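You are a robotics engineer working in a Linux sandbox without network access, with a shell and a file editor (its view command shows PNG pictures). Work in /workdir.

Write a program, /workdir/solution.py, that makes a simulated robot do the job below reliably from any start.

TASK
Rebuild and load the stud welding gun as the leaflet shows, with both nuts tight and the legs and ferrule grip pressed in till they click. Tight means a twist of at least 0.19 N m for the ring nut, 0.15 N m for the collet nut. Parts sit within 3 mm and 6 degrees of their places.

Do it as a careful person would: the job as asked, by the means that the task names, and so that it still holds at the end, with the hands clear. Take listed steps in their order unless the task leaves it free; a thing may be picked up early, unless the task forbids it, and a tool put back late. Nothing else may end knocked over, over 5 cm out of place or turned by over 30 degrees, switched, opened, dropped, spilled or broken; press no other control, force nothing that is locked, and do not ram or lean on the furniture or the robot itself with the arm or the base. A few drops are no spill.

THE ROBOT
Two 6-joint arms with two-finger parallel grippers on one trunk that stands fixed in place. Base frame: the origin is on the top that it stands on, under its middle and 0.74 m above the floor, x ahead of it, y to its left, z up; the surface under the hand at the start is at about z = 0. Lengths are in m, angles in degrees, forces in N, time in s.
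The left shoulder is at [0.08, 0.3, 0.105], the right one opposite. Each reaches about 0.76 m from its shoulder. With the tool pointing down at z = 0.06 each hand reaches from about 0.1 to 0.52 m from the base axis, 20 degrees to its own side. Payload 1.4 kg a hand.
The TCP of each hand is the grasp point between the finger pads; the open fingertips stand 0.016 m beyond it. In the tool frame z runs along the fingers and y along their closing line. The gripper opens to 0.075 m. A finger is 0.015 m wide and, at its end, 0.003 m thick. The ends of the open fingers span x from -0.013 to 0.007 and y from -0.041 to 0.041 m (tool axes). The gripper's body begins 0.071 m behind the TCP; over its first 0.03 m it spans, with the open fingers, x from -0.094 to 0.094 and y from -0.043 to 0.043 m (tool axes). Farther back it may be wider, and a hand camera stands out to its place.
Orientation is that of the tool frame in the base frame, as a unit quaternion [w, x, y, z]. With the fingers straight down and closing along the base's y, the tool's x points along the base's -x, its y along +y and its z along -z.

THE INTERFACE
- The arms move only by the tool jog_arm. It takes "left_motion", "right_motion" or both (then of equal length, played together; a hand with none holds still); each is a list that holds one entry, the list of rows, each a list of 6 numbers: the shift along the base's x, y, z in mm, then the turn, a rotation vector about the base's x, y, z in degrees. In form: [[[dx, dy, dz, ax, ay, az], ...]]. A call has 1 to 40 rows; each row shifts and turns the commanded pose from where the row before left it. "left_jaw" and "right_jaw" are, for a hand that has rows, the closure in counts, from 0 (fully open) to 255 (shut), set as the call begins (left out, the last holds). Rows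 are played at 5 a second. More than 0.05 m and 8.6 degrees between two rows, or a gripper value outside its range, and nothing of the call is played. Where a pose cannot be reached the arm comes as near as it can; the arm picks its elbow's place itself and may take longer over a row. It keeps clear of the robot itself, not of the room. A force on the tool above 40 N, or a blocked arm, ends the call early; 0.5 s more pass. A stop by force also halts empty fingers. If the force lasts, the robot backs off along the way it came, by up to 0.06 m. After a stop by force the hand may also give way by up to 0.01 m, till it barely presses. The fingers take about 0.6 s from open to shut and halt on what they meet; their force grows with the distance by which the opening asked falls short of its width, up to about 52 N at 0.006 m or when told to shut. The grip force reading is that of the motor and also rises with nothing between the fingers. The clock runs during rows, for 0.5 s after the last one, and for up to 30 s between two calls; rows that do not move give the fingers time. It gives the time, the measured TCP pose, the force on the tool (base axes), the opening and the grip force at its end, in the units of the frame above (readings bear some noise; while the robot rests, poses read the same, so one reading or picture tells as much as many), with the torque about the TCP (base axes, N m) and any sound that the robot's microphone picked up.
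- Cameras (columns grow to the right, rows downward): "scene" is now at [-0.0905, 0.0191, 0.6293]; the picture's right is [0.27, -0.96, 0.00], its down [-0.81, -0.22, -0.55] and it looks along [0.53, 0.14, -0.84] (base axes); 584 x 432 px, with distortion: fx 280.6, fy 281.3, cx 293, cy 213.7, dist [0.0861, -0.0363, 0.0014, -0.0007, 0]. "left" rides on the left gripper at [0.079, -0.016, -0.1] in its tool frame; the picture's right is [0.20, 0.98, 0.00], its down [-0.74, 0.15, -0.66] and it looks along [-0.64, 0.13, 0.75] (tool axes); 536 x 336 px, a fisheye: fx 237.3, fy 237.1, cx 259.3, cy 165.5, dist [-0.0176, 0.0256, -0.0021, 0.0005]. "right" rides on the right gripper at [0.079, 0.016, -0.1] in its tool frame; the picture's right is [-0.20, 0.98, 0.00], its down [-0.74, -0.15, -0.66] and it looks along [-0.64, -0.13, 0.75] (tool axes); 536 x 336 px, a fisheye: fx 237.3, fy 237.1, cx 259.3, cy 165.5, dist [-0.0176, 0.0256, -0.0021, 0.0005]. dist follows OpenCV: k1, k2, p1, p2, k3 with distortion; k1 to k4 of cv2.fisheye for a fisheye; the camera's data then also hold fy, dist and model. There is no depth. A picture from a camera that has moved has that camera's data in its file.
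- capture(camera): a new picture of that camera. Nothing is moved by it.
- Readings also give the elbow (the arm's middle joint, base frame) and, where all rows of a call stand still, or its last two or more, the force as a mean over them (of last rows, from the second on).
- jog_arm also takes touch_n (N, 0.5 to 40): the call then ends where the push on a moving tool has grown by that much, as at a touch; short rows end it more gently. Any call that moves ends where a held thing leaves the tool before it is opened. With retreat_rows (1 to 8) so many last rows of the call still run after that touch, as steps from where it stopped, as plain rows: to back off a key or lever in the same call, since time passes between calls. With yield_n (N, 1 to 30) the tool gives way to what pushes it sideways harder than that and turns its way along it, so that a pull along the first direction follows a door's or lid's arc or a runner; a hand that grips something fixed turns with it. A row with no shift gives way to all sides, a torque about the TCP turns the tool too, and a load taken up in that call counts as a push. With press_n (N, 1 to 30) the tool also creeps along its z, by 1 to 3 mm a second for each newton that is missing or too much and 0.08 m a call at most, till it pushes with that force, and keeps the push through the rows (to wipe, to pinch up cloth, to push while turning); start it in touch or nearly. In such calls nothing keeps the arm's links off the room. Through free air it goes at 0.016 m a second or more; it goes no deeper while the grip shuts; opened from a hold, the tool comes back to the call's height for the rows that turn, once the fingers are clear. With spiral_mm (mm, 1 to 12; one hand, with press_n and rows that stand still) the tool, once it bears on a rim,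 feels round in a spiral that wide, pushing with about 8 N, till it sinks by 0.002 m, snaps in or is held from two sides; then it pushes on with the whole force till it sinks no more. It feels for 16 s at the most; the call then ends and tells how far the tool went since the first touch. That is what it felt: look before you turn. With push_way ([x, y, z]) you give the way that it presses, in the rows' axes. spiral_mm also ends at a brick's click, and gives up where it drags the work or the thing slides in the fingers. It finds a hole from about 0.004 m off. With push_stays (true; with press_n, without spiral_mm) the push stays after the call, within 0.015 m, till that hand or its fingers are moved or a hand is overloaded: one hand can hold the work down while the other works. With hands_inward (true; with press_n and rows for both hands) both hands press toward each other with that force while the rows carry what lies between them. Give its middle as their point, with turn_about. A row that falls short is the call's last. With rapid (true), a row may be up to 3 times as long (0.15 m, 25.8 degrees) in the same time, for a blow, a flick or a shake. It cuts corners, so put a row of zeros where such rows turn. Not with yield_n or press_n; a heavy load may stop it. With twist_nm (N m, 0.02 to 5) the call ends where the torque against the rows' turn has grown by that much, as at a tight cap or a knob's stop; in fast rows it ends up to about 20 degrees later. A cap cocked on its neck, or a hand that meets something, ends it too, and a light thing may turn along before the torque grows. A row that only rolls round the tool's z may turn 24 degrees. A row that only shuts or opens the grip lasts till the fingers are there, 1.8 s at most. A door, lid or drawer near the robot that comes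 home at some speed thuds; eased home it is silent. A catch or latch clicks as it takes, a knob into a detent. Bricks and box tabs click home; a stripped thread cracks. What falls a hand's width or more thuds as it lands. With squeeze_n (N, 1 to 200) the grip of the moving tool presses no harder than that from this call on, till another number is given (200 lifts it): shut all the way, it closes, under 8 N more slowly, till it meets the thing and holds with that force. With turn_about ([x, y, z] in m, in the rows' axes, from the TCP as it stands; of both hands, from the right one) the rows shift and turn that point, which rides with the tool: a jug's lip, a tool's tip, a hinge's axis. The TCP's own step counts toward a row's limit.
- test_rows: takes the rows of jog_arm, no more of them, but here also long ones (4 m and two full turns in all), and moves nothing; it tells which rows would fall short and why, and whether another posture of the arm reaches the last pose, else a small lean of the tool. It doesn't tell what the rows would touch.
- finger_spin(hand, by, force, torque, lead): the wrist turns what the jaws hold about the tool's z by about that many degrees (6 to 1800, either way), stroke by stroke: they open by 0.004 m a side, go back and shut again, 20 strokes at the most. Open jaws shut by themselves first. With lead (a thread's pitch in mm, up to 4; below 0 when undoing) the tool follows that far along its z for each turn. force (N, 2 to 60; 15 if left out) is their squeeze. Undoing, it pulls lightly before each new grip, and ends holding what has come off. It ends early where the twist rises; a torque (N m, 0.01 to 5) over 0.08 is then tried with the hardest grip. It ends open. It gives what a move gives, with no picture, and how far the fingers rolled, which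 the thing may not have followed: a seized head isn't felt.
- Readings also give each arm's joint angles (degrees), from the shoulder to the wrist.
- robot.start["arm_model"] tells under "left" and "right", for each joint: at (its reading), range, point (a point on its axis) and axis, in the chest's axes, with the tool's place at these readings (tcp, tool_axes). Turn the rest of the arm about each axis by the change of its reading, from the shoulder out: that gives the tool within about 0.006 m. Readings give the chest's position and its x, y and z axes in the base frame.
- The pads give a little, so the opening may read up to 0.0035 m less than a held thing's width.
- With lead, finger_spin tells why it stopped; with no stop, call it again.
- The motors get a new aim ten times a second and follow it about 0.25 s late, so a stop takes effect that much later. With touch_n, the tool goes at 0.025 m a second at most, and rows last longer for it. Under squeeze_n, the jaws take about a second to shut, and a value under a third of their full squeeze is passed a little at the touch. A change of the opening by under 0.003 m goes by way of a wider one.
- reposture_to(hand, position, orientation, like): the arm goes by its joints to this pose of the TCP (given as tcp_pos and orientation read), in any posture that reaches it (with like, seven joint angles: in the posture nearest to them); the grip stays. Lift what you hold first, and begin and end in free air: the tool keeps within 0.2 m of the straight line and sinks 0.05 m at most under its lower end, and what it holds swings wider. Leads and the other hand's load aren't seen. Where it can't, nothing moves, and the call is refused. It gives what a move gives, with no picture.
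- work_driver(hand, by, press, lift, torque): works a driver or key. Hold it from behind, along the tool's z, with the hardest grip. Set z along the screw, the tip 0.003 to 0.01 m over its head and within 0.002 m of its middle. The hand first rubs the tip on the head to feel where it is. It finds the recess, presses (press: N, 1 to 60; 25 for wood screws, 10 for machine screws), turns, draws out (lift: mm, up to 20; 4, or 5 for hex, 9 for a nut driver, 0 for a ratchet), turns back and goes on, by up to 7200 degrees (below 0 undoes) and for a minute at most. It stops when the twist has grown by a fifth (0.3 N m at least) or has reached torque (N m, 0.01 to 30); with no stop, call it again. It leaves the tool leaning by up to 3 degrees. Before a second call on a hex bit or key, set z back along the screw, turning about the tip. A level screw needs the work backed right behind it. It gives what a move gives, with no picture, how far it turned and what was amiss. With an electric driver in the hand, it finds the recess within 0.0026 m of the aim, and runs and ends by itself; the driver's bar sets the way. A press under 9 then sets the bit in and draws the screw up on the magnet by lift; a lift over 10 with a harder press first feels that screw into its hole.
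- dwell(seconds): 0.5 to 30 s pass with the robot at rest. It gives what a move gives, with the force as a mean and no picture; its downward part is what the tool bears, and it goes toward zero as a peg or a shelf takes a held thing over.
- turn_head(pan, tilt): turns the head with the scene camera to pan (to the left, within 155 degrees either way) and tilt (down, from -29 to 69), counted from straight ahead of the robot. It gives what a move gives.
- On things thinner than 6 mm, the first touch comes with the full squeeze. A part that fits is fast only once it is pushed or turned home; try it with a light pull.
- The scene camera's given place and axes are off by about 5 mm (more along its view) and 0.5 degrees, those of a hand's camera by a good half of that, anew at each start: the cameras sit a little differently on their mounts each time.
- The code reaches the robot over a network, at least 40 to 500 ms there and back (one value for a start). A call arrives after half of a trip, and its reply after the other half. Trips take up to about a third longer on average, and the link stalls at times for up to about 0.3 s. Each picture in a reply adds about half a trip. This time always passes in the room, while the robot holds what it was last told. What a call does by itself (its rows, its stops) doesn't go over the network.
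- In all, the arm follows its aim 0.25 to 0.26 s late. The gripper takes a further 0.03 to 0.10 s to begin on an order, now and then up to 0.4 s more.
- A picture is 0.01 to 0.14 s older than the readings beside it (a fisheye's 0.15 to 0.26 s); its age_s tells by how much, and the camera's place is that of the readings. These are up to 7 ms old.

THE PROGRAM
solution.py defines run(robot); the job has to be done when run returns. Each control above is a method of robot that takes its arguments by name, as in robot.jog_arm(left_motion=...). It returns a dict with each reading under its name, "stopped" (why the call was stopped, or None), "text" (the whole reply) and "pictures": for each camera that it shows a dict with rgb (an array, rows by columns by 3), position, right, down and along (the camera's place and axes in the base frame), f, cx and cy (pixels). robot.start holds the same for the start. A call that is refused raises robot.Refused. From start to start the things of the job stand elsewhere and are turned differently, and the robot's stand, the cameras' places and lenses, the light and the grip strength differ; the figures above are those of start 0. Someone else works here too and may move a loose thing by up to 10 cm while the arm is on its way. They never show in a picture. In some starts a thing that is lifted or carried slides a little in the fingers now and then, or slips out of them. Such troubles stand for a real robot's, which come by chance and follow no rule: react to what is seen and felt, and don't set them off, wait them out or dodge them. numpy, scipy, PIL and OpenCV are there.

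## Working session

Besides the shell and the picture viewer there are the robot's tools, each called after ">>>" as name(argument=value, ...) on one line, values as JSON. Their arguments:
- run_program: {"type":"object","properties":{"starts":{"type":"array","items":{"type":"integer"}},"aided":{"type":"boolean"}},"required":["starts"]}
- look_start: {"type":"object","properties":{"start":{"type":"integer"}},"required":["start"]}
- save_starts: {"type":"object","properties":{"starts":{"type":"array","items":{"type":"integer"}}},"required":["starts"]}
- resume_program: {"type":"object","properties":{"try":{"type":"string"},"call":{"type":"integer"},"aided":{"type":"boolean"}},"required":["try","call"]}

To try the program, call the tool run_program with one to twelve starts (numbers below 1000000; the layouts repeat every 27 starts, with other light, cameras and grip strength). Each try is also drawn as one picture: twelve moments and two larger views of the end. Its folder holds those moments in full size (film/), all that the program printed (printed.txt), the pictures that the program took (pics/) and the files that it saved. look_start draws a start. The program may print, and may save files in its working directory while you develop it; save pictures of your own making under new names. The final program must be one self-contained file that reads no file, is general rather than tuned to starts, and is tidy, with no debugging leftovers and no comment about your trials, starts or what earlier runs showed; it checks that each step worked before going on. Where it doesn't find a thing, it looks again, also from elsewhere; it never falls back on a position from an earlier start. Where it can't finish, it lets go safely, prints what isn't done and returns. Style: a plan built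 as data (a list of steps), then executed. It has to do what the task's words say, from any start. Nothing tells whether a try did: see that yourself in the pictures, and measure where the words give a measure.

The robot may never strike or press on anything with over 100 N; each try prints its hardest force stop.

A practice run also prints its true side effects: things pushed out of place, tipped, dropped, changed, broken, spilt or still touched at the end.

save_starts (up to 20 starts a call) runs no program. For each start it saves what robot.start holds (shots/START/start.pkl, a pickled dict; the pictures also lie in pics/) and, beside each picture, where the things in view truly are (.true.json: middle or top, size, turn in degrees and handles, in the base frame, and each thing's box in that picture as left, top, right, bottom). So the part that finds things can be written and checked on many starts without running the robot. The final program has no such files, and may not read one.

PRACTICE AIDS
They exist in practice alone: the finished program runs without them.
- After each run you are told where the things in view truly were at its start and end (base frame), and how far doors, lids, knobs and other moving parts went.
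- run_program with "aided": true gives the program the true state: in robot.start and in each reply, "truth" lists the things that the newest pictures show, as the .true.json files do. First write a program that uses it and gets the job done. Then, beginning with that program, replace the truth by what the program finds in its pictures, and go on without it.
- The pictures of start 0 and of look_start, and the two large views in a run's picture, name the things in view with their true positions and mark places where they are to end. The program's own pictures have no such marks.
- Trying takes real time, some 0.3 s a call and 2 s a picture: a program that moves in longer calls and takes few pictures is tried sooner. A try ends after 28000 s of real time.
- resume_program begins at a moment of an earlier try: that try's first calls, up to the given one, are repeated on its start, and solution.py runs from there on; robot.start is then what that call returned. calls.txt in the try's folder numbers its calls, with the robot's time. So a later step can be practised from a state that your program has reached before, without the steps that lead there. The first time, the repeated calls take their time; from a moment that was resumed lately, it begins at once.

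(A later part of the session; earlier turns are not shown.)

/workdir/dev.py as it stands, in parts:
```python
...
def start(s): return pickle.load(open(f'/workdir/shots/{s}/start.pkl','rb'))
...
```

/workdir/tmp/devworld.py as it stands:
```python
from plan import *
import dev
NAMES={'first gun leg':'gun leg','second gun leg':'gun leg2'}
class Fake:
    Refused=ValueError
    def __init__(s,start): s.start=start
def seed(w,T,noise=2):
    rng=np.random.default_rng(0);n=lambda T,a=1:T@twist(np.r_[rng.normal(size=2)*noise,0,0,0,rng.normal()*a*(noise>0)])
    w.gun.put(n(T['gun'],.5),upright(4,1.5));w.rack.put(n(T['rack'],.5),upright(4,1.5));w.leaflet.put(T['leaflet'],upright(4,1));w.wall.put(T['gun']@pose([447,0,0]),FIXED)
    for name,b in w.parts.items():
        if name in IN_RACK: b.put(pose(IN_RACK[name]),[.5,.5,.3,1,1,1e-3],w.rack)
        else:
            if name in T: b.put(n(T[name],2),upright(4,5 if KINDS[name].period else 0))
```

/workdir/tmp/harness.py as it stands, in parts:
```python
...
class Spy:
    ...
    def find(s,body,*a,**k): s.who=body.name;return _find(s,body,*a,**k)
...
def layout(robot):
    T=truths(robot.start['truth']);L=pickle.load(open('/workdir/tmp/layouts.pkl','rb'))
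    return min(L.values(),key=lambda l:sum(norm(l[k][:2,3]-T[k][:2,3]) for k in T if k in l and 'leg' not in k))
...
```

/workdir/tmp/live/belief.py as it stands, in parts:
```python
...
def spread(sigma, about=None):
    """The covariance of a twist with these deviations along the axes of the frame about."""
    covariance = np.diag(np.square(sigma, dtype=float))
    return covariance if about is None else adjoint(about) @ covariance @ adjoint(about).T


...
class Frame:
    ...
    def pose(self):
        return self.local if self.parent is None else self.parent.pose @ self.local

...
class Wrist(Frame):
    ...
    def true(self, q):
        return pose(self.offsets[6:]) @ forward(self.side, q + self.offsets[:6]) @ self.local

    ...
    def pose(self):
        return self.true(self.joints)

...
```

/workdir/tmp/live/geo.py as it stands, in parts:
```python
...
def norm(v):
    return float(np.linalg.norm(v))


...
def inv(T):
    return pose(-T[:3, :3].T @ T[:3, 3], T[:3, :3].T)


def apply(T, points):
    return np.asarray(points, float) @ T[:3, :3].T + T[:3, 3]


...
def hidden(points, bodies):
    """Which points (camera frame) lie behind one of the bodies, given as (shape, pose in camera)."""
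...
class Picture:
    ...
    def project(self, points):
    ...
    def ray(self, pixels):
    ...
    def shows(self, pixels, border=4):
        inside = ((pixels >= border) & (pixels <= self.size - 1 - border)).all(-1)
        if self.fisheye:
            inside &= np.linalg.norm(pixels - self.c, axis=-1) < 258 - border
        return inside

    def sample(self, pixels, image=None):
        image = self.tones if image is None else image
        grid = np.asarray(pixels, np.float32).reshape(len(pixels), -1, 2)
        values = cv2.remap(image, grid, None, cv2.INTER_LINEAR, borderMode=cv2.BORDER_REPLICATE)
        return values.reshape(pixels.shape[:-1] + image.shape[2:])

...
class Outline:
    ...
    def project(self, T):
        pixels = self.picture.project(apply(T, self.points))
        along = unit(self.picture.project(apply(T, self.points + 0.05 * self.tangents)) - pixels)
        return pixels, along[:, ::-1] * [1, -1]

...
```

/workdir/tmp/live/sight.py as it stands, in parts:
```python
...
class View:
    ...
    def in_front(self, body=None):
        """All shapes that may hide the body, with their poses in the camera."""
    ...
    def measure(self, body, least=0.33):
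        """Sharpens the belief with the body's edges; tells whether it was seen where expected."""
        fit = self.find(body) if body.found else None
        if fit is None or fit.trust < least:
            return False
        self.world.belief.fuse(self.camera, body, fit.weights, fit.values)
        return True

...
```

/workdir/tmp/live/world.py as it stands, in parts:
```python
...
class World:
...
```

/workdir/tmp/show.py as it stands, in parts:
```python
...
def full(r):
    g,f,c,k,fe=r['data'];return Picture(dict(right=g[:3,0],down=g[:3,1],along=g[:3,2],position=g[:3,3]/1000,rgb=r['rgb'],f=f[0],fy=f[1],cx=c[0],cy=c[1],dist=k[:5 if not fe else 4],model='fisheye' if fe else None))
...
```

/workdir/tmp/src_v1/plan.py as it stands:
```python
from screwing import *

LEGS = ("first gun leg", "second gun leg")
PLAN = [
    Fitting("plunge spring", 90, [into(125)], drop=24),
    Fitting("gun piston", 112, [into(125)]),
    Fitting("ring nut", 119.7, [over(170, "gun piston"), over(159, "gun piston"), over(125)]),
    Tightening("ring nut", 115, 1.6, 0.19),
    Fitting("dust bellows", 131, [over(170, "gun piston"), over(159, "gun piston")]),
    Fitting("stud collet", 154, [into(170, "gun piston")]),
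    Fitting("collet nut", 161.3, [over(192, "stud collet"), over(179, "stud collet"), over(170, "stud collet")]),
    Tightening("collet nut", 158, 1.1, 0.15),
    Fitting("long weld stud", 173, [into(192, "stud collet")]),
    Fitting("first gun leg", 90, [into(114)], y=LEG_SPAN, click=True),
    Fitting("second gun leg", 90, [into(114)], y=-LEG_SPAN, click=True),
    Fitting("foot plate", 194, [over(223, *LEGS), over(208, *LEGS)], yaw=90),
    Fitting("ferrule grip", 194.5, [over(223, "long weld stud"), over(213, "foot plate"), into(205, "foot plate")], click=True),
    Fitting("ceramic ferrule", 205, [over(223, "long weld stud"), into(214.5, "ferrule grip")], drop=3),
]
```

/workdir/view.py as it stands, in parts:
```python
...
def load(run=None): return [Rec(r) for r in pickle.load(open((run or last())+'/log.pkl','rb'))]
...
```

>>> run_program(starts=[21,20,3,6,16], aided=true)

```text
start 21: the program ran to its end; ended at 995 s after 587 calls; force stops 0; side effects: none; picture: runs/032_start21/film.png
truly, at the start (base frame, m): plunge spring middle [0.231, -0.118, 0.011], turned -104.0 degrees; gun piston middle [0.139, 0.098, 0.029], turned 101.0 degrees; dust bellows middle [0.114, 0.169, 0.011], turned -106.0 degrees; stud collet middle [0.477, -0.272, 0.019], turned 139.0 degrees; long weld stud middle [0.442, -0.117, 0.029], turned -45.0 degrees; foot plate middle [0.304, -0.277, 0.006], turned 157.0 degrees; ceramic ferrule middle [0.341, 0.065, 0.008], turned -24.0 degrees; ring nut middle [0.208, 0.245, 0.008], turned 174.0 degrees; collet nut middle [0.076, 0.035, 0.008], turned 146.0 degrees; gun leg middle [0.477, -0.152, 0.063], turned -45.0 degrees; gun leg middle [0.513, -0.187, 0.063], turned -45.0 degrees; ferrule grip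 middle [0.207, -0.171, 0.01], turned 74.0 degrees; leaflet middle [0.265, 0.417, 0.133], turned -42.0 degrees
truly, at the end (base frame, m): gun piston middle [0.233, 0.021, 0.141], turned 46.0 degrees; dust bellows middle [0.233, 0.022, 0.142], turned -145.0 degrees; stud collet middle [0.233, 0.022, 0.173], turned -145.0 degrees; long weld stud middle [0.233, 0.022, 0.198], turned -73.0 degrees; foot plate middle [0.233, 0.022, 0.2], turned -45.0 degrees; ceramic ferrule middle [0.233, 0.022, 0.214], turned -79.0 degrees; ring nut middle [0.233, 0.021, 0.123], turned 168.0 degrees; collet nut middle [0.233, 0.021, 0.166], turned -134.0 degrees; gun leg middle [0.201, 0.054, 0.149], turned -14.0 degrees; gun leg middle [0.266, -0.011, 0.149], turned 35.0 degrees; ferrule grip middle [0.233, 0.022, 0.205], turned 144.0 degrees; leaflet middle [0.265, 0.417, 0.133], turned -42.0 degrees

plunge spring t0 c0While fitting the plunge spring: the plunge spring is not where it was.
 LOCATE [ 232. -121.    0.] [0.182, -0.069, 0.011] [0.0, 0.022] 0 SLID [-0.8  0.2 -0.8 -0.1 -7.8  0. ] 125:120.5 d=114.2 (234,20 z90-112 t0 y-114)
gun piston t73 c36 125:121.1 d=110.7 seat [ 0.6  0.4 -0.9  0.4 -0.4] (233,22 z112-170 t0 y43)
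ring nut t110 c64While fitting the ring nut: no free way for the left arm.
While fitting the ring nut: no free way for the left arm.
 170:166.4 159:155.6 125:120.9 d=119.1 seat [ 0.4  1.  -0.3  1.1 -0.2] (233,21 z120-136 t0 y168)
ring nut t184 c106 right sl5 126..-102 turned 1087 True 0.57 seat [ 0.1  0.4 -1.4  0.2 -0. ] (233,21 z115-131 t0 y168)
dust bellows t327 c163 SLID [-4.9 -0.   2.5 -0.1 -3.   0. ]While fitting the dust bellows: no free way for the left arm.
While fitting the dust bellows: no free way for the left arm.
 170:169.9/158.0 159:154.6 d=131.6 seat [ 0.9  0.9 -0.4  0.1  0.2] (233,20 z131-152 t0 y-145)
stud collet t400 c208 170:166.8 d=154.2 seat [ 0.2  0.2 -0.7 -0.3 -0.4] (233,21 z154-192 t0 y-145)
collet nut t441 c237 SLID [-4.3  0.1  2.  -0.2 -2.2 -0. ] 192:186.8 179:174.0 170:164.8 d=161.0 seat [-0.2  0.2 -1.1 -0.3  0.2] (234,22 z161-177 t0 y-132)
collet nut t485 c267 left sl35 -30..-168 turned 1097 True 0.52 seat [-0.1  0.3 -0.5  0.6  0.4] (233,21 z158-174 t0 y-137)
long weld stud t626 c335 192:187.5 d=172.2 seat [ 0.7  0.6  2.9 -0.3  0.1]While fitting the long weld stud: the long weld stud is not in its seat.
 d=174.2 seat [-0.3  0.1  0.2  0.7  0.4] (233,22 z173-223 t0 y-73)
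first gun leg t692 c385 114:115.7/115.4/115.1 114:115.4/103.2 d=91.0 click=91.0 seat [ 0.2 -0.2 -2.   1.6  0.7] (201,54 z90-208 t0 y-14) (513,-187 z4-122 t0 y-45)
second gun leg t784 c446 114:114.8/102.1 d=91.2 click=89.4 seat [-0.8 -0.2 -0.4  0.1  0.2] (201,54 z90-208 t0 y-14) (266,-11 z90-208 t0 y35)
foot plate t848 c487 223:218.3 208:203.7 d=194.4 seat [-0.2 -0.9 -0.3  0.9 -0.1] (233,21 z195-206 t0 y-45)
ferrule grip t897 c516 223:219.0 213:209.1 205:205.0 d=195.0 click=195.0 seat [ 0.1  0.5 -0.2 -0.1 -0.1] (233,21 z195-215 t0 y144)
ceramic ferrule t939 c547 223:224.9/215.6 214.5:215.2 d=207.9 seat [-0.2 -0.  -1.2 -0.9  0. ] (233,22 z206-222 t0 y-79)real 851 s cpu 48 s

start 20: the program ran to its end; ended at 850 s after 535 calls; force stops 0; side effects: none; picture: runs/032_start20/film.png
truly, at the start (base frame, m): plunge spring middle [0.452, 0.144, 0.011], turned 9.0 degrees; gun piston middle [0.151, 0.248, 0.029], turned 91.0 degrees; dust bellows middle [0.131, 0.432, 0.011], turned -179.0 degrees; stud collet middle [0.152, -0.125, 0.019], turned -96.0 degrees; long weld stud middle [0.38, -0.145, 0.029], turned -90.0 degrees; foot plate middle [0.31, -0.377, 0.006], turned 21.0 degrees; ceramic ferrule middle [0.421, -0.017, 0.008], turned 158.0 degrees; ring nut middle [0.232, 0.397, 0.008], turned -35.0 degrees; collet nut middle [0.34, 0.329, 0.008], turned 177.0 degrees; gun leg middle [0.38, -0.195, 0.063], turned -90.0 degrees; gun leg middle [0.38, -0.245, 0.063], turned -90.0 degrees; ferrule grip middle [0.185, -0.27, 0.01], turned -177.0 degrees; leaflet middle [0.505, 0.396, 0.133], turned -99.0 degrees
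truly, at the end (base frame, m): gun piston middle [0.33, 0.1, 0.141], turned -1.0 degrees; dust bellows middle [0.33, 0.1, 0.142], turned 142.0 degrees; stud collet middle [0.33, 0.1, 0.173], turned -62.0 degrees; long weld stud middle [0.33, 0.1, 0.198], turned -51.0 degrees; foot plate middle [0.33, 0.1, 0.2], turned 90.0 degrees; ceramic ferrule middle [0.33, 0.1, 0.214], turned 111.0 degrees; ring nut middle [0.33, 0.1, 0.123], turned -147.0 degrees; collet nut middle [0.33, 0.1, 0.166], turned 128.0 degrees; gun leg middle [0.33, 0.146, 0.149], turned -90.0 degrees; gun leg middle [0.33, 0.054, 0.149], turned -20.0 degrees; ferrule grip middle [0.33, 0.1, 0.205], turned -80.0 degrees; leaflet middle [0.505, 0.396, 0.133], turned -99.0 degrees

plunge spring t0 c0While fitting the plunge spring: the plunge spring is not where it was.
 LOCATE [454. 146.   0.] [0.452, 0.144, 0.011] [0.0, 0.022] 0 125:126.9 d=113.9 (331,99 z90-112 t0 y111)
gun piston t84 c38 SLID [-4.2 -0.2  3.4  0.4 -3.2  0.8]While fitting the gun piston: no free way for the left arm.
While fitting the gun piston: no free way for the left arm.
 125:121.5 d=111.1 seat [ 0.1 -0.8  3.   0.6  2.1]While fitting the gun piston: the gun piston is not in its seat.
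 SLID [-0.9  0.  -2.5  0.1 -0.4 -3.6] d=112.2 seat [-0.2  0.5 -1.6  0.6  0.7] (330,100 z112-170 t0 y1)
ring nut t179 c95 170:166.3 159:156.5 125:121.7 d=118.3 seat [-0.1  0.1 -1.2 -0.4  0.5] (330,100 z120-136 t0 y-147)
ring nut t220 c125 left sl0 84..-156 turned 1078 True 0.60 seat [ 0.2 -0.1 -0.4  0.4  0. ] (330,100 z115-131 t0 y-147)
dust bellows t333 c171 170:165.9 159:155.6 d=131.2 seat [ 1.2  0.9 -0.9  0.5 -0.9] (329,100 z131-152 t0 y141)
stud collet t375 c200 SLID [-4.   0.1  3.  -0.5 -1.1 -0. ] 170:167.2 d=153.0 seat [-0.4  0.2 -0.3 -0.3  0.6] (330,100 z154-192 t0 y-60)
collet nut t411 c228 192:187.7 179:175.0 170:165.7 d=161.2 seat [ 0.3 -0.5 -0.8 -1.3 -0.3] (330,100 z161-177 t0 y129)
collet nut t448 c257 left sl25 36..-108 turned 1081 True 0.48 seat [ 0.4 -0.3 -1.3  1.6 -0.3] (330,100 z158-174 t0 y126)
long weld stud t573 c323 192:188.6 d=173.1 seat [ 0.8 -0.  -0.6 -0.8 -0.2] (330,100 z173-223 t0 y-51)
first gun leg t612 c355 114:113.3/105.7 d=90.1 click=88.7 seat [-0.3 -0.1  0.4  0.3  0.5] (330,146 z90-208 t0 y-90) (380,-245 z4-122 t0 y-90)
second gun leg t666 c393 114:115.0/106.2 d=91.2 click=89.6 seat [ 0.1  0.4 -0.   0.4 -0.1] (330,146 z90-208 t0 y-90) (330,54 z90-208 t0 y-20)
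foot plate t719 c434 SLID [-2.3  0.   0.3  0.1  0.7 -1.6] 223:216.2 208:206.4 d=195.1 seat [-0.2 -0.4 -0.9 -0.4 -0.4] (330,100 z195-206 t0 y91)
ferrule grip t760 c467 223:221.0 205:204.7 d=194.5 click=193.5 seat [ 0.2  0.6 -0.9 -0.3  0.3] (330,100 z195-215 t0 y-81)
ceramic ferrule t806 c501 223:220.1 214.5:213.6 d=207.8 seat [ 0.2 -0.4 -1.5  1.7 -1.3] (330,100 z206-222 t0 y111)real 757 s cpu 59 s

start 3: the program ran to its end; ended at 1101 s after 587 calls; force stops 0; side effects: none; picture: runs/032_start3/film.png
truly, at the start (base frame, m): plunge spring middle [0.463, 0.045, 0.011], turned 107.0 degrees; gun piston middle [0.593, 0.364, 0.029], turned -173.0 degrees; dust bellows middle [0.549, 0.317, 0.011], turned -129.0 degrees; stud collet middle [0.279, -0.129, 0.019], turned 175.0 degrees; long weld stud middle [0.237, -0.018, 0.029], turned -135.0 degrees; foot plate middle [0.209, 0.312, 0.006], turned -114.0 degrees; ceramic ferrule middle [0.27, -0.087, 0.008], turned 47.0 degrees; ring nut middle [0.361, 0.447, 0.008], turned -47.0 degrees; collet nut middle [0.513, 0.375, 0.008], turned 142.0 degrees; gun leg middle [0.202, -0.053, 0.063], turned -135.0 degrees; gun leg middle [0.166, -0.088, 0.063], turned -135.0 degrees; ferrule grip middle [0.37, 0.291, 0.01], turned -117.0 degrees; leaflet middle [0.766, 0.198, 0.133], turned -154.0 degrees
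truly, at the end (base frame, m): gun piston middle [0.375, 0.191, 0.141], turned 134.0 degrees; dust bellows middle [0.374, 0.191, 0.142], turned -120.0 degrees; stud collet middle [0.375, 0.191, 0.173], turned -95.0 degrees; long weld stud middle [0.375, 0.192, 0.198], turned -67.0 degrees; foot plate middle [0.374, 0.191, 0.2], turned -135.0 degrees; ceramic ferrule middle [0.374, 0.191, 0.214], turned 76.0 degrees; ring nut middle [0.375, 0.191, 0.123], turned -91.0 degrees; collet nut middle [0.375, 0.191, 0.166], turned 123.0 degrees; gun leg middle [0.407, 0.223, 0.149], turned -94.0 degrees; gun leg middle [0.342, 0.158, 0.149], turned -105.0 degrees; ferrule grip middle [0.374, 0.191, 0.205], turned -88.0 degrees; leaflet middle [0.766, 0.198, 0.133], turned -154.0 degrees

plunge spring t0 c0 125:123.7 d=107.7 (375,191 z90-112 t0 y57)
gun piston t55 c31 125:122.8 d=111.1 seat [ 0.2  0.4 -0.9  0.2 -0.3] (375,191 z112-170 t0 y137)
ring nut t101 c61 SLID [-2.6  0.3  0.5  0.1  1.3  0. ] SLID [-0.6  0.2 -2.3 -0.5 -2.9 -0. ] 170:167.4 159:156.6 125:123.1 d=119.2 seat [ 0.  -0.1 -0.8  0.4  0.1] (375,191 z120-136 t0 y-91)
ring nut t156 c94 left sl5 138..-60 turned 1081 True 0.50 seat [ 0.3 -0.2 -1.  -0.3  0.1] (375,191 z115-131 t0 y-91)
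dust bellows t300 c149 170:167.6 159:156.3 d=131.0 seat [ 0.9 -1.1 -0.9 -0.5  0.2] (373,191 z131-152 t0 y-119)
stud collet t352 c181 170:167.0 d=153.8 seat [ 0.6 -0.2 -0.3 -0.9  0.4] (375,190 z154-192 t0 y-94)
collet nut t404 c210 192:189.4 179:176.6 170:166.7 d=161.0 seat [ 0.9  0.7 -0.4 -0.  -1.1] (374,191 z161-177 t0 y123)
collet nut t456 c241 left sl25 96..-36 turned 1085 True 0.41 seat [-0.4 -0.2 -0.5 -1.2  1.1] (375,191 z158-174 t0 y121)
long weld stud t616 c311 192:188.9 d=172.1 seat [ 0.4  0.4 -0.6 -0.6 -0.5] (375,191 z173-223 t0 y-67)
first gun leg t664 c338 114:115.0/115.0/114.8 114:114.5/115.0/114.7 114:115.1While fitting the first gun leg: the first gun leg does not go in.
 114:115.3/104.4 d=91.4 click=90.1 seat [-0.1 -0.  -0.4 -0.   0.1] (407,223 z90-208 t0 y-94) (166,-88 z4-122 t0 y-135)
second gun leg t827 c436 114:114.8/100.1 d=89.6 click=89.6 seat [-0.1 -0.1 -0.5 -0.   0.1] (407,223 z90-208 t0 y-94) (342,158 z90-208 t0 y-105)
foot plate t895 c473 223:219.6 208:206.1 d=193.4 seat [-0.1 -0.  -0.3  0.5 -0.1] (374,191 z195-206 t0 y-135)
ferrule grip t989 c523 223:218.7 213:209.5 205:204.4 d=194.3 click=194.3 seat [-0.3  0.   0.4  0.   0.3] (374,191 z195-215 t0 y-88)
ceramic ferrule t1045 c556 223:219.8 214.5:212.7 d=209.4 seat [-0.   0.4 -1.3  0.2  1.6] (374,191 z206-222 t0 y76)real 882 s cpu 45 s

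start 6: the program ran to its end; ended at 594 s after 371 calls; force stops 0; side effects: none; picture: runs/032_start6/film.png
truly, at the start (base frame, m): plunge spring middle [0.35, 0.269, 0.011], turned 132.0 degrees; gun piston middle [0.306, 0.285, 0.029], turned -148.0 degrees; dust bellows middle [0.191, 0.169, 0.011], turned -109.0 degrees; stud collet middle [0.248, -0.117, 0.019], turned -8.0 degrees; long weld stud middle [0.38, -0.145, 0.029], turned -90.0 degrees; foot plate middle [0.476, -0.176, 0.006], turned -127.0 degrees; ceramic ferrule middle [0.331, -0.252, 0.008], turned 65.0 degrees; ring nut middle [0.171, 0.037, 0.008], turned 31.0 degrees; collet nut middle [0.254, 0.239, 0.008], turned 78.0 degrees; gun leg middle [0.38, -0.195, 0.063], turned -90.0 degrees; gun leg middle [0.38, -0.245, 0.063], turned -90.0 degrees; ferrule grip middle [0.257, -0.071, 0.01], turned -126.0 degrees; leaflet middle [0.61, 0.311, 0.133], turned -98.0 degrees
truly, at the end (base frame, m): gun piston middle [0.33, 0.1, 0.141], turned -180.0 degrees; dust bellows middle [0.33, 0.101, 0.142], turned -49.0 degrees; stud collet middle [0.33, 0.101, 0.173], turned 38.0 degrees; long weld stud middle [0.33, 0.101, 0.198], turned -51.0 degrees; foot plate middle [0.476, -0.176, 0.006], turned -127.0 degrees; ceramic ferrule middle [0.331, -0.252, 0.008], turned 65.0 degrees; ring nut middle [0.33, 0.1, 0.123], turned 53.0 degrees; collet nut middle [0.33, 0.1, 0.166], turned 93.0 degrees; gun leg middle [0.38, -0.195, 0.063], turned -90.0 degrees; gun leg middle [0.38, -0.245, 0.063], turned -90.0 degrees; ferrule grip middle [0.257, -0.071, 0.01], turned -126.0 degrees; leaflet middle [0.61, 0.311, 0.133], turned -98.0 degrees

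plunge spring t0 c0 125:120.6 d=113.6 (330,99 z90-112 t0 y108)
gun piston t36 c26 125:120.9 d=111.5 seat [ 1.  -0.1 -0.7  0.2 -0.5] (329,100 z112-170 t0 y180)
ring nut t67 c53 170:166.6 159:155.2 125:119.9 d=118.2 seat [ 0.2 -0.9 -1.7 -0.2 -0.3] (330,100 z120-136 t0 y53)
ring nut t106 c83 left sl5 78..-144 turned 1082 True 0.63 seat [ 0.3  0.  -0.9 -0.2  0. ] (330,100 z115-131 t0 y53)
dust bellows t234 c137 170:166.2 159:155.9 d=130.7 seat [-1.4 -0.1 -1.  -0.5  0.3] (329,101 z131-152 t0 y-49)
stud collet t277 c169 170:166.4 d=153.0 seat [ 0.5  0.3 -0.4  0.9  0.5] (330,100 z154-192 t0 y39)
collet nut t320 c201 192:187.8 179:174.7 170:166.2 d=160.2 seat [ 0.5 -0.1 -1.3  1.4 -0.1] (330,101 z161-177 t0 y93)
collet nut t359 c230 left sl35 36..-102 turned 1100 False 0.13 left sl35 36..-102 turned 1109 True 0.71 seat [ 0.3  0.3 -0.7  0.2  1.7] (330,100 z158-174 t0 y90)
long weld stud t505 c307 192:191.9/191.7/181.5 d=173.1 seat [ 0.9  0.1 -0.6 -0.5  0.2] (330,101 z173-223 t1 y-51)
first gun leg t566 c356While fitting the first gun leg: the first gun leg is not where it was.
 LOCATE [ 379. -195.    4.] [0.38, -0.195, 0.063] [0.004, 0.122] 0 (380,-195 z4-122 t0 y-90) (380,-245 z4-122 t0 y-90)Traceback (most recent call last):
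  File "/workdir/tmp/harness.py", line 71, in run
    try: f(robot)
         ~^^^^^^^
  File "solution.py", line 21, in run
    if not carry_out(w,step): return
           ~~~~~~~~~^^^^^^^^
  File "/workdir/src/plan.py", line 42, in carry_out
    step.do(world)
    ~~~~~~~^^^^^^^
  File "/workdir/src/fitting.py", line 72, in do
    Insertion(world, part, self, *self.fetch(world, part, self.place(world))).run()
                                  ~~~~~~~~~~^^^^^^^^^^^^^^^^^^^^^^^^^^^^^^^^
  File "/workdir/src/fitting.py", line 62, in fetch
    locate(world, part)
    ~~~~~~^^^^^^^^^^^^^
  File "solution.py", line 11, in locate
    if t['tilt']>8 or t['foot_top_z'][0]>0.002: raise SystemError('fell')
                                                ^^^^^^^^^^^^^^^^^^^^^^^^^
SystemError: fell

real 510 s cpu 28 s

start 16: the program ran to its end; ended at 206 s after 82 calls; force stops 0; side effects: none; picture: runs/032_start16/film.png
truly, at the start (base frame, m): plunge spring middle [0.228, 0.234, 0.011], turned 93.0 degrees; gun piston middle [0.068, -0.144, 0.029], turned -18.0 degrees; dust bellows middle [0.365, -0.066, 0.011], turned 15.0 degrees; stud collet middle [0.343, -0.248, 0.019], turned -88.0 degrees; long weld stud middle [0.33, -0.395, 0.029], turned -90.0 degrees; foot plate middle [0.06, -0.472, 0.006], turned 49.0 degrees; ceramic ferrule middle [0.124, -0.224, 0.008], turned 75.0 degrees; ring nut middle [0.292, -0.008, 0.008], turned -87.0 degrees; collet nut middle [0.156, -0.146, 0.008], turned 90.0 degrees; gun leg middle [0.33, -0.445, 0.063], turned -90.0 degrees; gun leg middle [0.33, -0.495, 0.063], turned -90.0 degrees; ferrule grip middle [0.392, -0.553, 0.01], turned -39.0 degrees; leaflet middle [0.518, 0.097, 0.133], turned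 -91.0 degrees
truly, at the end (base frame, m): plunge spring middle [0.224, 0.207, 0.011], turned 158.0 degrees; gun piston middle [0.068, -0.144, 0.029], turned -18.0 degrees; dust bellows middle [0.365, -0.066, 0.011], turned 15.0 degrees; long weld stud middle [0.33, -0.395, 0.029], turned -90.0 degrees; foot plate middle [0.06, -0.472, 0.006], turned 49.0 degrees; ceramic ferrule middle [0.124, -0.224, 0.008], turned 75.0 degrees; ring nut middle [0.292, -0.008, 0.008], turned -87.0 degrees; collet nut middle [0.156, -0.146, 0.008], turned 90.0 degrees; gun leg middle [0.33, -0.445, 0.063], turned -90.0 degrees; gun leg middle [0.33, -0.495, 0.063], turned -90.0 degrees; ferrule grip middle [0.392, -0.553, 0.01], turned -39.0 degrees; leaflet middle [0.518, 0.097, 0.133], turned -91.0 degrees

plunge spring t0 c0While fitting the plunge spring: the plunge spring has moved.
While fitting the plunge spring: the plunge spring is not between the fingers.
 [! 19  row 4 (row 4: the arm can't take that pose from this posture; short by 0.014 m and 4.0 deg]While fitting the plunge spring: the plunge spring is not between the fingers.
While fitting the plunge spring: the plunge spring is not between the fingers.
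 [! 71 stopped in row 1 (right hand): the held thing left the tool]While fitting the plunge spring: the plunge spring is not between the fingers.
 [! 76  row 16 (row 16: joint 4 at its end (1 is at the shoulder); short by 0.019 m and 4.0 degree]While fitting the plunge spring: the plunge spring has moved.
 (224,207 z0-22 t0 y158)real 108 s cpu 10 s
```

```bash
cd /workdir && ./py tmp/show.py 032_start16 3:12 -t -v | cut -c1-250; cp tmp/a.png tmp/b.png; ./py tmp/show.py 032_start6 | tail -8 | cut -c1-200
```

```text
3 right plunge spring 3 finger:0.55 spring:0.44[28.1, -4.1, 3.8, -0.8, -0.8, -0.4]
4 right plunge spring 7 finger:0.53 spring:0.47[3.3, -0.4, -0.3, -0.1, 0.1, 0.0]
5 right plunge spring 9 finger:0.56 spring:0.34[-0.6, 1.0, -0.5, -0.4, -0.1, -0.3]
6 right plunge spring 11 finger:0.56 spring:0.30[-0.1, 0.2, 0.3, -0.0, 0.1, -0.0]
7 right plunge spring 24 finger:0.52 spring:0.58[1.7, -5.7, 0.3, -0.1, -0.1, -0.0]
8 right plunge spring 26 finger:0.55 spring:0.49[-1.9, 1.6, 0.9, 0.1, 0.1, -0.3]
9 right plunge spring 30 finger:0.55 spring:0.42[0.2, -0.4, -0.4, 0.1, -0.1, 0.1]
10 right plunge spring 44 finger:0.58 spring:0.54[-1.8, -4.5, 0.5, -0.0, -0.1, -0.0]
11 right plunge spring 46 finger:0.59 spring:0.48[-1.6, 0.8, 0.7, 0.3, -0.0, -0.1]
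101 right long weld stud 344 finger:0.73 rack:0.65 body:0.72 stud:0.68 collet:0.76
102 left long weld stud 354 finger:0.42 body:0.80 rack:0.67 stud:0.79
103 right long weld stud 355 finger:0.72 rack:0.66 body:0.72 stud:0.87
104 scene long weld stud 356 body:0.77
105 left first gun leg 361 finger:0.51 leg:0.70
106 left first gun leg 363 finger:0.51 rack:0.32 leg:0.08
107 left first gun leg 370 finger:0.50 body:0.75
108 scene first gun leg 371 body:0.78 rack:0.72
```

View /workdir/tmp/b.png

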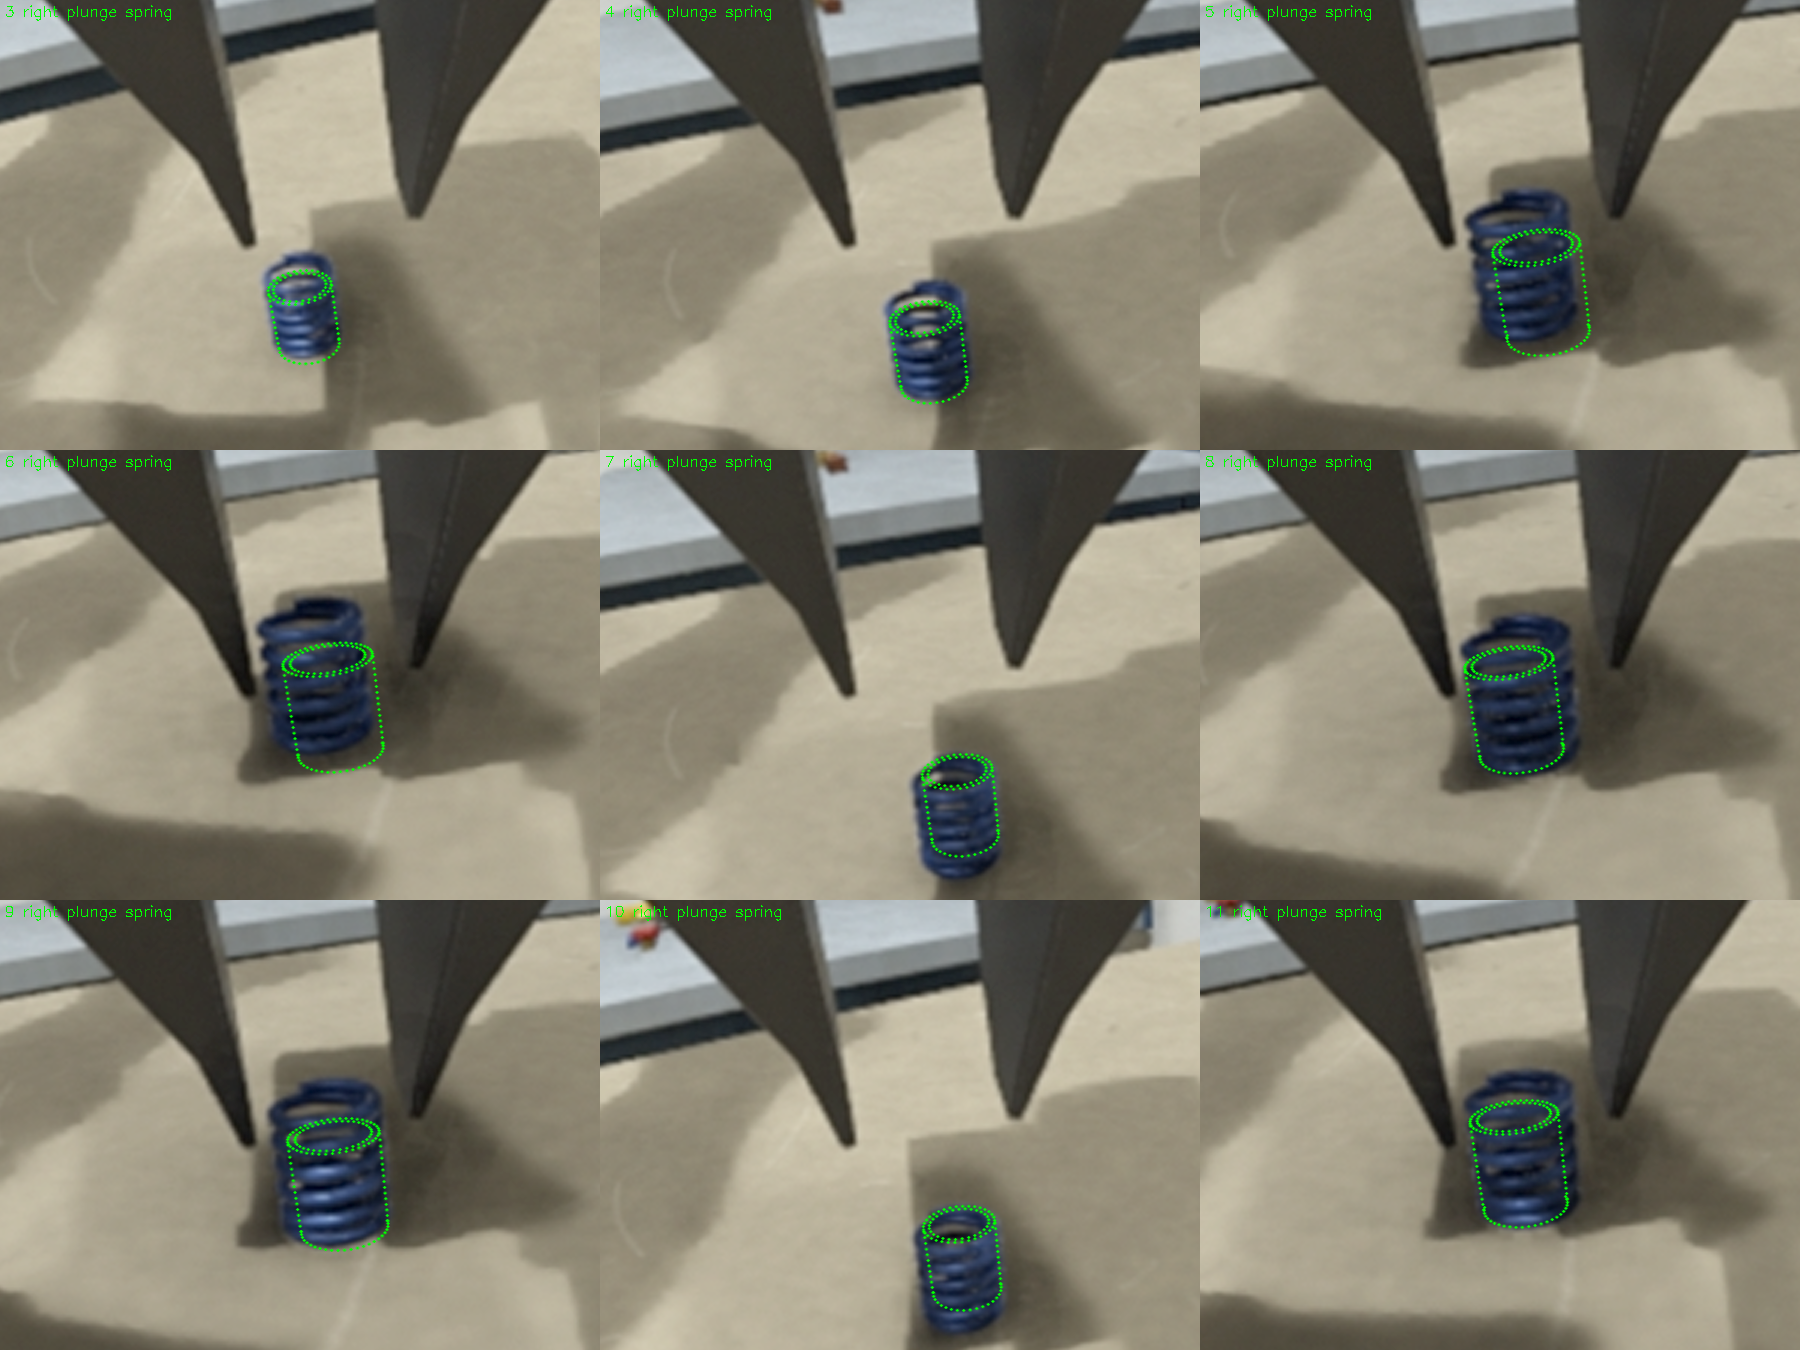

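```bash
cd /workdir && ./py tmp/show.py 032_start6 105 106 -t -v -w | cut -c1-250
```

```text
105 left first gun leg 361 finger:0.51 leg:0.70[-0.3, -1.9, 0.8, 0.1, 1.3, -0.0]
106 left first gun leg 363 finger:0.51 rack:0.32[-0.5, -0.7, 0.4, -0.1, 0.1, -0.1] leg:0.08[-0.1, 0.0, 0.2, -0.0, 0.0, -0.0]
```

View /workdir/tmp/a.png

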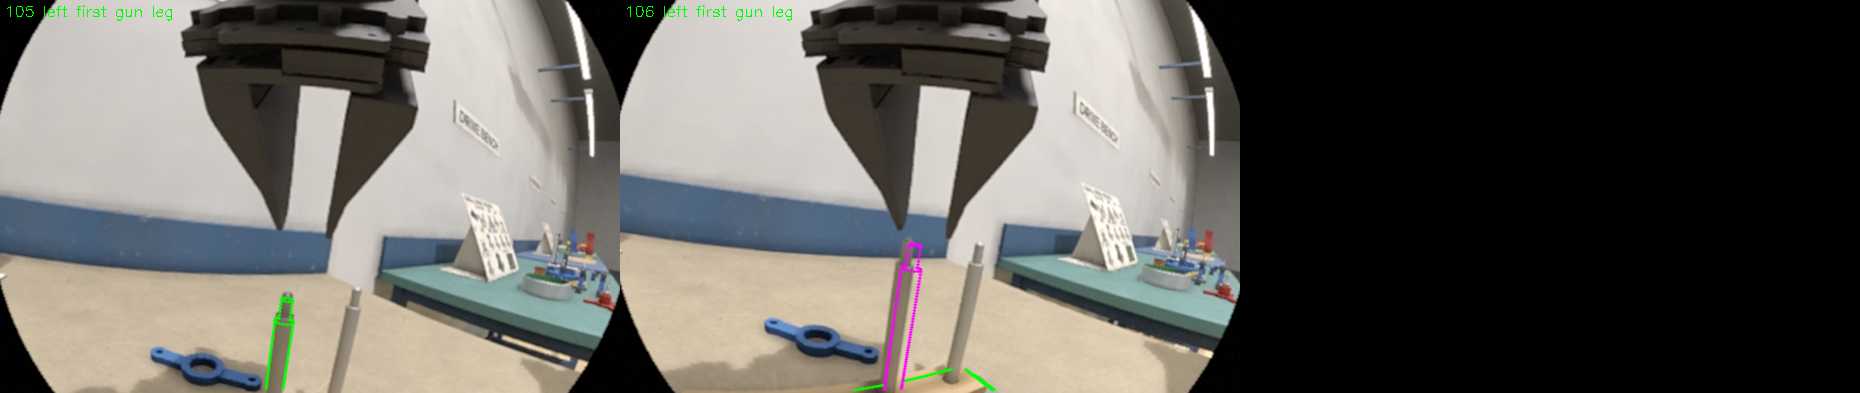

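```bash
cd /workdir && python3 -c "
import json;t=json.load(open('shots/3/pics/000_left.true.json'));print(t.keys(),t['things'][0])" && cat > tmp/col0.py <<'E'
from dev import *
from devworld import *
import collections
Ls=pickle.load(open('/workdir/tmp/layouts.pkl','rb'))
S=collections.defaultdict(list);tabs=[]
def hits(pic,pix,bodies):
    return hidden(pic.ray(pix)*3000,bodies)
for s in range(40):
    w=World(Fake(start(s)));seed(w,Ls[s%27],0)
    for v in w.first_views.values():
        for b in (w.gun,w.rack): v.measure(b)
    for name,v in w.first_views.items():
        pic=v.picture;C=v.camera.pose;back=inv(C)
        g=np.array([(x,y,0.) for x in range(-300,380,12) for y in range(-600,600,12)]);g=apply(w.gun.pose,g);X=apply(back,g);u=pic.project(X)
        ok=pic.shows(u)&(X[:,2]>20);ok[ok]=~hidden(X[ok],v.in_front())
        if ok.sum()<50: continue
        c=np.log(pic.sample(u[ok][:,None],pic.rgb)[:,0]+8.);lum=c.mean(1);top=c[(lum>np.percentile(lum,55))&(lum<np.percentile(lum,90))];tab=np.median(top,0);tabs.append(np.exp(tab)-8)
        S['table'].append((c-tab)[::20])
        T={t['name']:t['box'] if 'box' in t else None for t in json.load(open(f'shots/{s}/pics/000_{name}.true.json'))['things']}
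        for b in w.parts.values():
            if not b.found: continue
            f=v.find(b,spread([5,5,1,0,0,0]))
            if f is None or f.trust<.55: continue
            p=f.outline.project(f.pose)[0];lo,hi=p.min(0).astype(int),p.max(0).astype(int)+2
            pix=np.stack(np.meshgrid(np.arange(lo[0],hi[0]),np.arange(lo[1],hi[1])),-1).reshape(-1,2);pix=pix[pic.shows(pix)]
            if not len(pix): continue
            d=norm(f.pose[:3,3]);r=pic.ray(pix);m=hidden(r*3000,[(b.shape,f.pose)])&~hidden(r*(d-b.radius),v.in_front(b))
            S[b.name.replace('first ','').replace('second ','')+('/s' if name=='scene' else '/h')].append(np.log(pic.rgb[pix[m,1],pix[m,0]]+8.)-tab)
        def patch(tag,B,pts):
            X=apply(back@B.pose,pts);u=pic.project(X);ok=pic.shows(u)&(X[:,2]>20);ok[ok]=~hidden(X[ok]*.99,v.in_front())
            if ok.any(): S[tag].append(np.log(pic.sample(u[ok][:,None],pic.rgb)[:,0]+8.)-tab)
        patch('handle',w.gun,[(x,y,76-(x-20)*.159) for x in range(60,130,8) for y in (-8,0,8)])
        patch('block',w.gun,[(x,y,114) for x in (-20,-10,0,10,20) for y in (-35,-28,28,35)])
        patch('base',w.gun,[(x,y,8) for x in (-25,0,25) for y in (-65,-55,55,65)]+[(-48,y,8) for y in (-40,-20,0,20,40)])
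        patch('wood',w.rack,[(x,y,19) for x in (-11,11) for y in range(-110,65,12)])
        patch('ledge',w.gun,[(445,y,z) for z in (20,50,80) for y in range(-600,600,40)])
        patch('wall',w.gun,[(460,y,z) for z in (130,200) for y in range(-600,600,40)])
        patch('paper',w.leaflet,[(x,-96+150*t,5+260*t) for x in range(-200,201,20) for t in np.linspace(.05,.95,8)])
S={k:np.concatenate(v) for k,v in S.items()};pickle.dump(S,open('tmp/colours.pkl','wb'))
print('table',np.percentile(tabs,[2,50,98],axis=0).round().tolist())
for k in sorted(S):
    c=S[k];f=np.stack([c.mean(1),c[:,0]-c[:,1],c[:,2]-c[:,1]],1);print('%-18s %6d'%(k,len(c)),*[n+str(np.percentile(f[:,i],[5,25,50,75,95]).round(2)) for i,n in enumerate('LRB')])
E
time ./py tmp/col0.py
```

```text
dict_keys(['time_s', 'things']) {'name': 'plunge spring', 'centre': [0.463, 0.045, 0.011], 'size': [0.018, 0.018, 0.022], 'yaw': 107.0, 'tilt': 0, 'foot_top_z': [0.0, 0.022], 'box': [61, 113, 74, 129]}
table [[145.0, 135.0, 109.0], [186.0, 171.0, 144.0], [225.0, 207.0, 173.0]]
base                  518 L[-1.11 -0.72 -0.27 -0.16 -0.09] R[-0.15 -0.13 -0.13 -0.12 -0.1 ] B[0.09 0.11 0.12 0.13 0.14]
block                 642 L[-0.1   0.18  0.21  0.23  0.28] R[-0.09 -0.08 -0.08 -0.07 -0.06] B[0.15 0.16 0.17 0.18 0.19]
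ceramic ferrule/h    3214 L[-1.23 -0.76 -0.33  0.12  0.3 ] R[-0.07 -0.04 -0.02  0.    0.05] B[-0.15 -0.06 -0.    0.05  0.08]
ceramic ferrule/s     973 L[-1.31 -0.72 -0.32  0.13  0.34] R[-0.06 -0.04 -0.02  0.    0.03] B[-0.2  -0.07 -0.01  0.05  0.07]
collet nut/h         9436 L[-1.31 -0.76 -0.36 -0.01  0.18] R[-0.07 -0.06 -0.05 -0.02  0.02] B[-0.04  0.03  0.11  0.13  0.15]
collet nut/s         2376 L[-1.34 -0.71 -0.34  0.03  0.31] R[-0.07 -0.06 -0.05 -0.01  0.03] B[-0.05  0.02  0.09  0.12  0.14]
dust bellows/h      13464 L[-1.85 -1.27 -0.65 -0.37 -0.17] R[0.38 0.49 0.59 0.74 1.03] B[-1.1  -0.74 -0.6  -0.47 -0.31]
dust bellows/s       3121 L[-2.08 -1.44 -0.71 -0.39 -0.2 ] R[0.34 0.45 0.56 0.71 1.14] B[-1.27 -0.63 -0.48 -0.35 -0.22]
ferrule grip/h      12959 L[-1.53 -0.93 -0.56 -0.26 -0.11] R[0.07 0.1  0.15 0.22 0.32] B[-1.46 -0.85 -0.63 -0.54 -0.36]
ferrule grip/s       1526 L[-1.51 -0.92 -0.5  -0.16  0.09] R[0.05 0.09 0.12 0.19 0.28] B[-1.61 -0.83 -0.52 -0.39 -0.28]
foot plate/h        12153 L[-1.68 -0.79 -0.36 -0.26 -0.16] R[-0.58 -0.49 -0.41 -0.33 -0.16] B[0.33 0.47 0.53 0.6  0.67]
foot plate/s         6445 L[-1.46 -0.78 -0.4  -0.32 -0.27] R[-0.57 -0.46 -0.39 -0.31 -0.18] B[0.33 0.46 0.52 0.57 0.68]
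gun leg/h           48121 L[-0.92 -0.66 -0.5  -0.35  0.09] R[-0.06 -0.02  0.01  0.04  0.08] B[-0.11 -0.05 -0.01  0.04  0.13]
gun leg/s            3779 L[-0.98 -0.6  -0.51 -0.43 -0.19] R[-0.04 -0.    0.02  0.05  0.11] B[-0.16 -0.07 -0.03  0.    0.08]
gun piston/h        13545 L[-1.26 -0.65 -0.42 -0.17  0.34] R[-0.08 -0.06 -0.04 -0.02  0.02] B[-0.02  0.04  0.09  0.13  0.17]
gun piston/s         3238 L[-1.14 -0.65 -0.47 -0.29  0.04] R[-0.07 -0.05 -0.03 -0.01  0.02] B[-0.04  0.02  0.06  0.1   0.13]
handle               1177 L[-0.65 -0.61 -0.57 -0.53 -0.48] R[0.82 0.91 0.94 0.97 1.01] B[-0.01  0.01  0.03  0.04  0.06]
ledge                2532 L[-1.29 -0.9  -0.8  -0.73 -0.64] R[-0.42 -0.38 -0.35 -0.32 -0.18] B[0.26 0.4  0.42 0.44 0.47]
long weld stud/h     4372 L[-1.51 -1.25 -1.04 -0.62  0.07] R[-0.07  0.01  0.08  0.12  0.17] B[-0.25 -0.13 -0.06  0.05  0.18]
long weld stud/s      321 L[-1.51 -1.25 -1.01 -0.67 -0.11] R[-0.03  0.06  0.11  0.16  0.23] B[-0.47 -0.25 -0.17 -0.09  0.08]
paper                5212 L[-0.79 -0.15  0.19  0.31  0.37] R[-0.08 -0.06 -0.05 -0.04  0.01] B[0.04 0.09 0.1  0.12 0.15]
plunge spring/h      3723 L[-1.63 -1.11 -0.85 -0.6  -0.26] R[-0.44 -0.34 -0.26 -0.18 -0.08] B[0.26 0.44 0.54 0.62 0.74]
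plunge spring/s      1085 L[-1.62 -1.07 -0.82 -0.63 -0.39] R[-0.43 -0.31 -0.22 -0.14 -0.07] B[0.25 0.38 0.5  0.61 0.75]
ring nut/h          26715 L[-2.14 -1.45 -0.98 -0.8  -0.39] R[-0.09 -0.08 -0.06 -0.04  0.03] B[-0.01  0.12  0.18  0.2   0.22]
ring nut/s           4506 L[-2.22 -1.75 -1.15 -0.95 -0.8 ] R[-0.09 -0.07 -0.05 -0.01  0.05] B[-0.07  0.06  0.14  0.18  0.2 ]
stud collet/h        3829 L[-1.88 -1.16 -0.94 -0.75 -0.37] R[0.23 0.41 0.53 0.6  0.87] B[-0.84 -0.61 -0.48 -0.3  -0.12]
stud collet/s         800 L[-1.84 -1.24 -0.89 -0.71 -0.37] R[0.2  0.33 0.44 0.51 0.84] B[-0.88 -0.48 -0.37 -0.25 -0.11]
table                9856 L[-0.97 -0.12 -0.03  0.    0.05] R[-0.01 -0.    0.    0.01  0.03] B[-0.07 -0.02 -0.    0.    0.02]
wall                   14 L[-0.07  0.05  0.07  0.08  0.11] R[-0.09 -0.08 -0.07 -0.07 -0.06] B[0.13 0.14 0.14 0.15 0.15]
wood                 1293 L[-1.   -0.18 -0.06  0.04  0.1 ] R[0.04 0.06 0.08 0.09 0.12] B[-0.15 -0.11 -0.09 -0.07 -0.02]
real	0m58.760s
user	1m51.473s
sys	0m3.236s
```

```bash
cd /workdir && cat > tmp/t.py <<'E'
from show import *
from devworld import *
for run in ('032_start21','032_start3','032_start6'):
    L=load('runs/'+run);out={}
    for r in L:
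        pic=full(r);back=inv(r['camT']);G=r['poses']['gun body']
        g=apply(G,np.array([(x,y,0.) for x in range(-300,380,12) for y in range(-600,600,12)]));X=apply(back,g);u=pic.project(X);ok=pic.shows(u)&(X[:,2]>20)
        if ok.sum()<200: continue
        c=np.log(pic.sample(u[ok][:,None],pic.rgb)[:,0]+8.);k=(c[:,0]-c[:,2]>.1)&(c[:,0]-c[:,2]<.4);c=c[k];lum=c.mean(1);tab=np.median(c[(lum>np.percentile(lum,55))&(lum<np.percentile(lum,90))],0)
        out.setdefault(r['cam'],[]).append([tab.mean(),tab[0]-tab[1],tab[2]-tab[1]])
    for k,v in out.items(): print(run,k,len(v),*np.percentile(v,[3,25,50,75,97],axis=0).T.round(3).tolist())
E
./py tmp/t.py
```

```text
032_start21 scene 15 [5.218, 5.251, 5.257, 5.261, 5.264] [0.061, 0.064, 0.064, 0.065, 0.068] [-0.147, -0.143, -0.142, -0.141, -0.135]
032_start21 right 89 [5.199, 5.275, 5.301, 5.337, 5.384] [0.1, 0.102, 0.103, 0.104, 0.108] [-0.156, -0.151, -0.149, -0.147, -0.142]
032_start21 left 74 [5.143, 5.206, 5.236, 5.26, 5.3] [0.078, 0.08, 0.081, 0.083, 0.086] [-0.15, -0.147, -0.146, -0.143, -0.14]
032_start3 scene 15 [4.995, 5.0, 5.006, 5.014, 5.023] [0.107, 0.109, 0.109, 0.113, 0.116] [-0.262, -0.256, -0.254, -0.251, -0.241]
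032_start3 right 52 [5.026, 5.077, 5.126, 5.149, 5.216] [0.116, 0.12, 0.121, 0.123, 0.124] [-0.258, -0.255, -0.253, -0.251, -0.244]
032_start3 left 115 [5.068, 5.141, 5.174, 5.207, 5.258] [0.089, 0.093, 0.095, 0.097, 0.1] [-0.258, -0.252, -0.249, -0.246, -0.237]
032_start6 scene 11 [5.196, 5.214, 5.219, 5.221, 5.223] [0.036, 0.036, 0.037, 0.041, 0.041] [-0.154, -0.152, -0.152, -0.152, -0.15]
032_start6 right 25 [5.116, 5.159, 5.179, 5.198, 5.222] [0.12, 0.123, 0.124, 0.125, 0.127] [-0.192, -0.19, -0.189, -0.188, -0.186]
032_start6 left 73 [5.114, 5.176, 5.196, 5.227, 5.291] [0.092, 0.095, 0.097, 0.099, 0.101] [-0.181, -0.177, -0.173, -0.171, -0.162]
```

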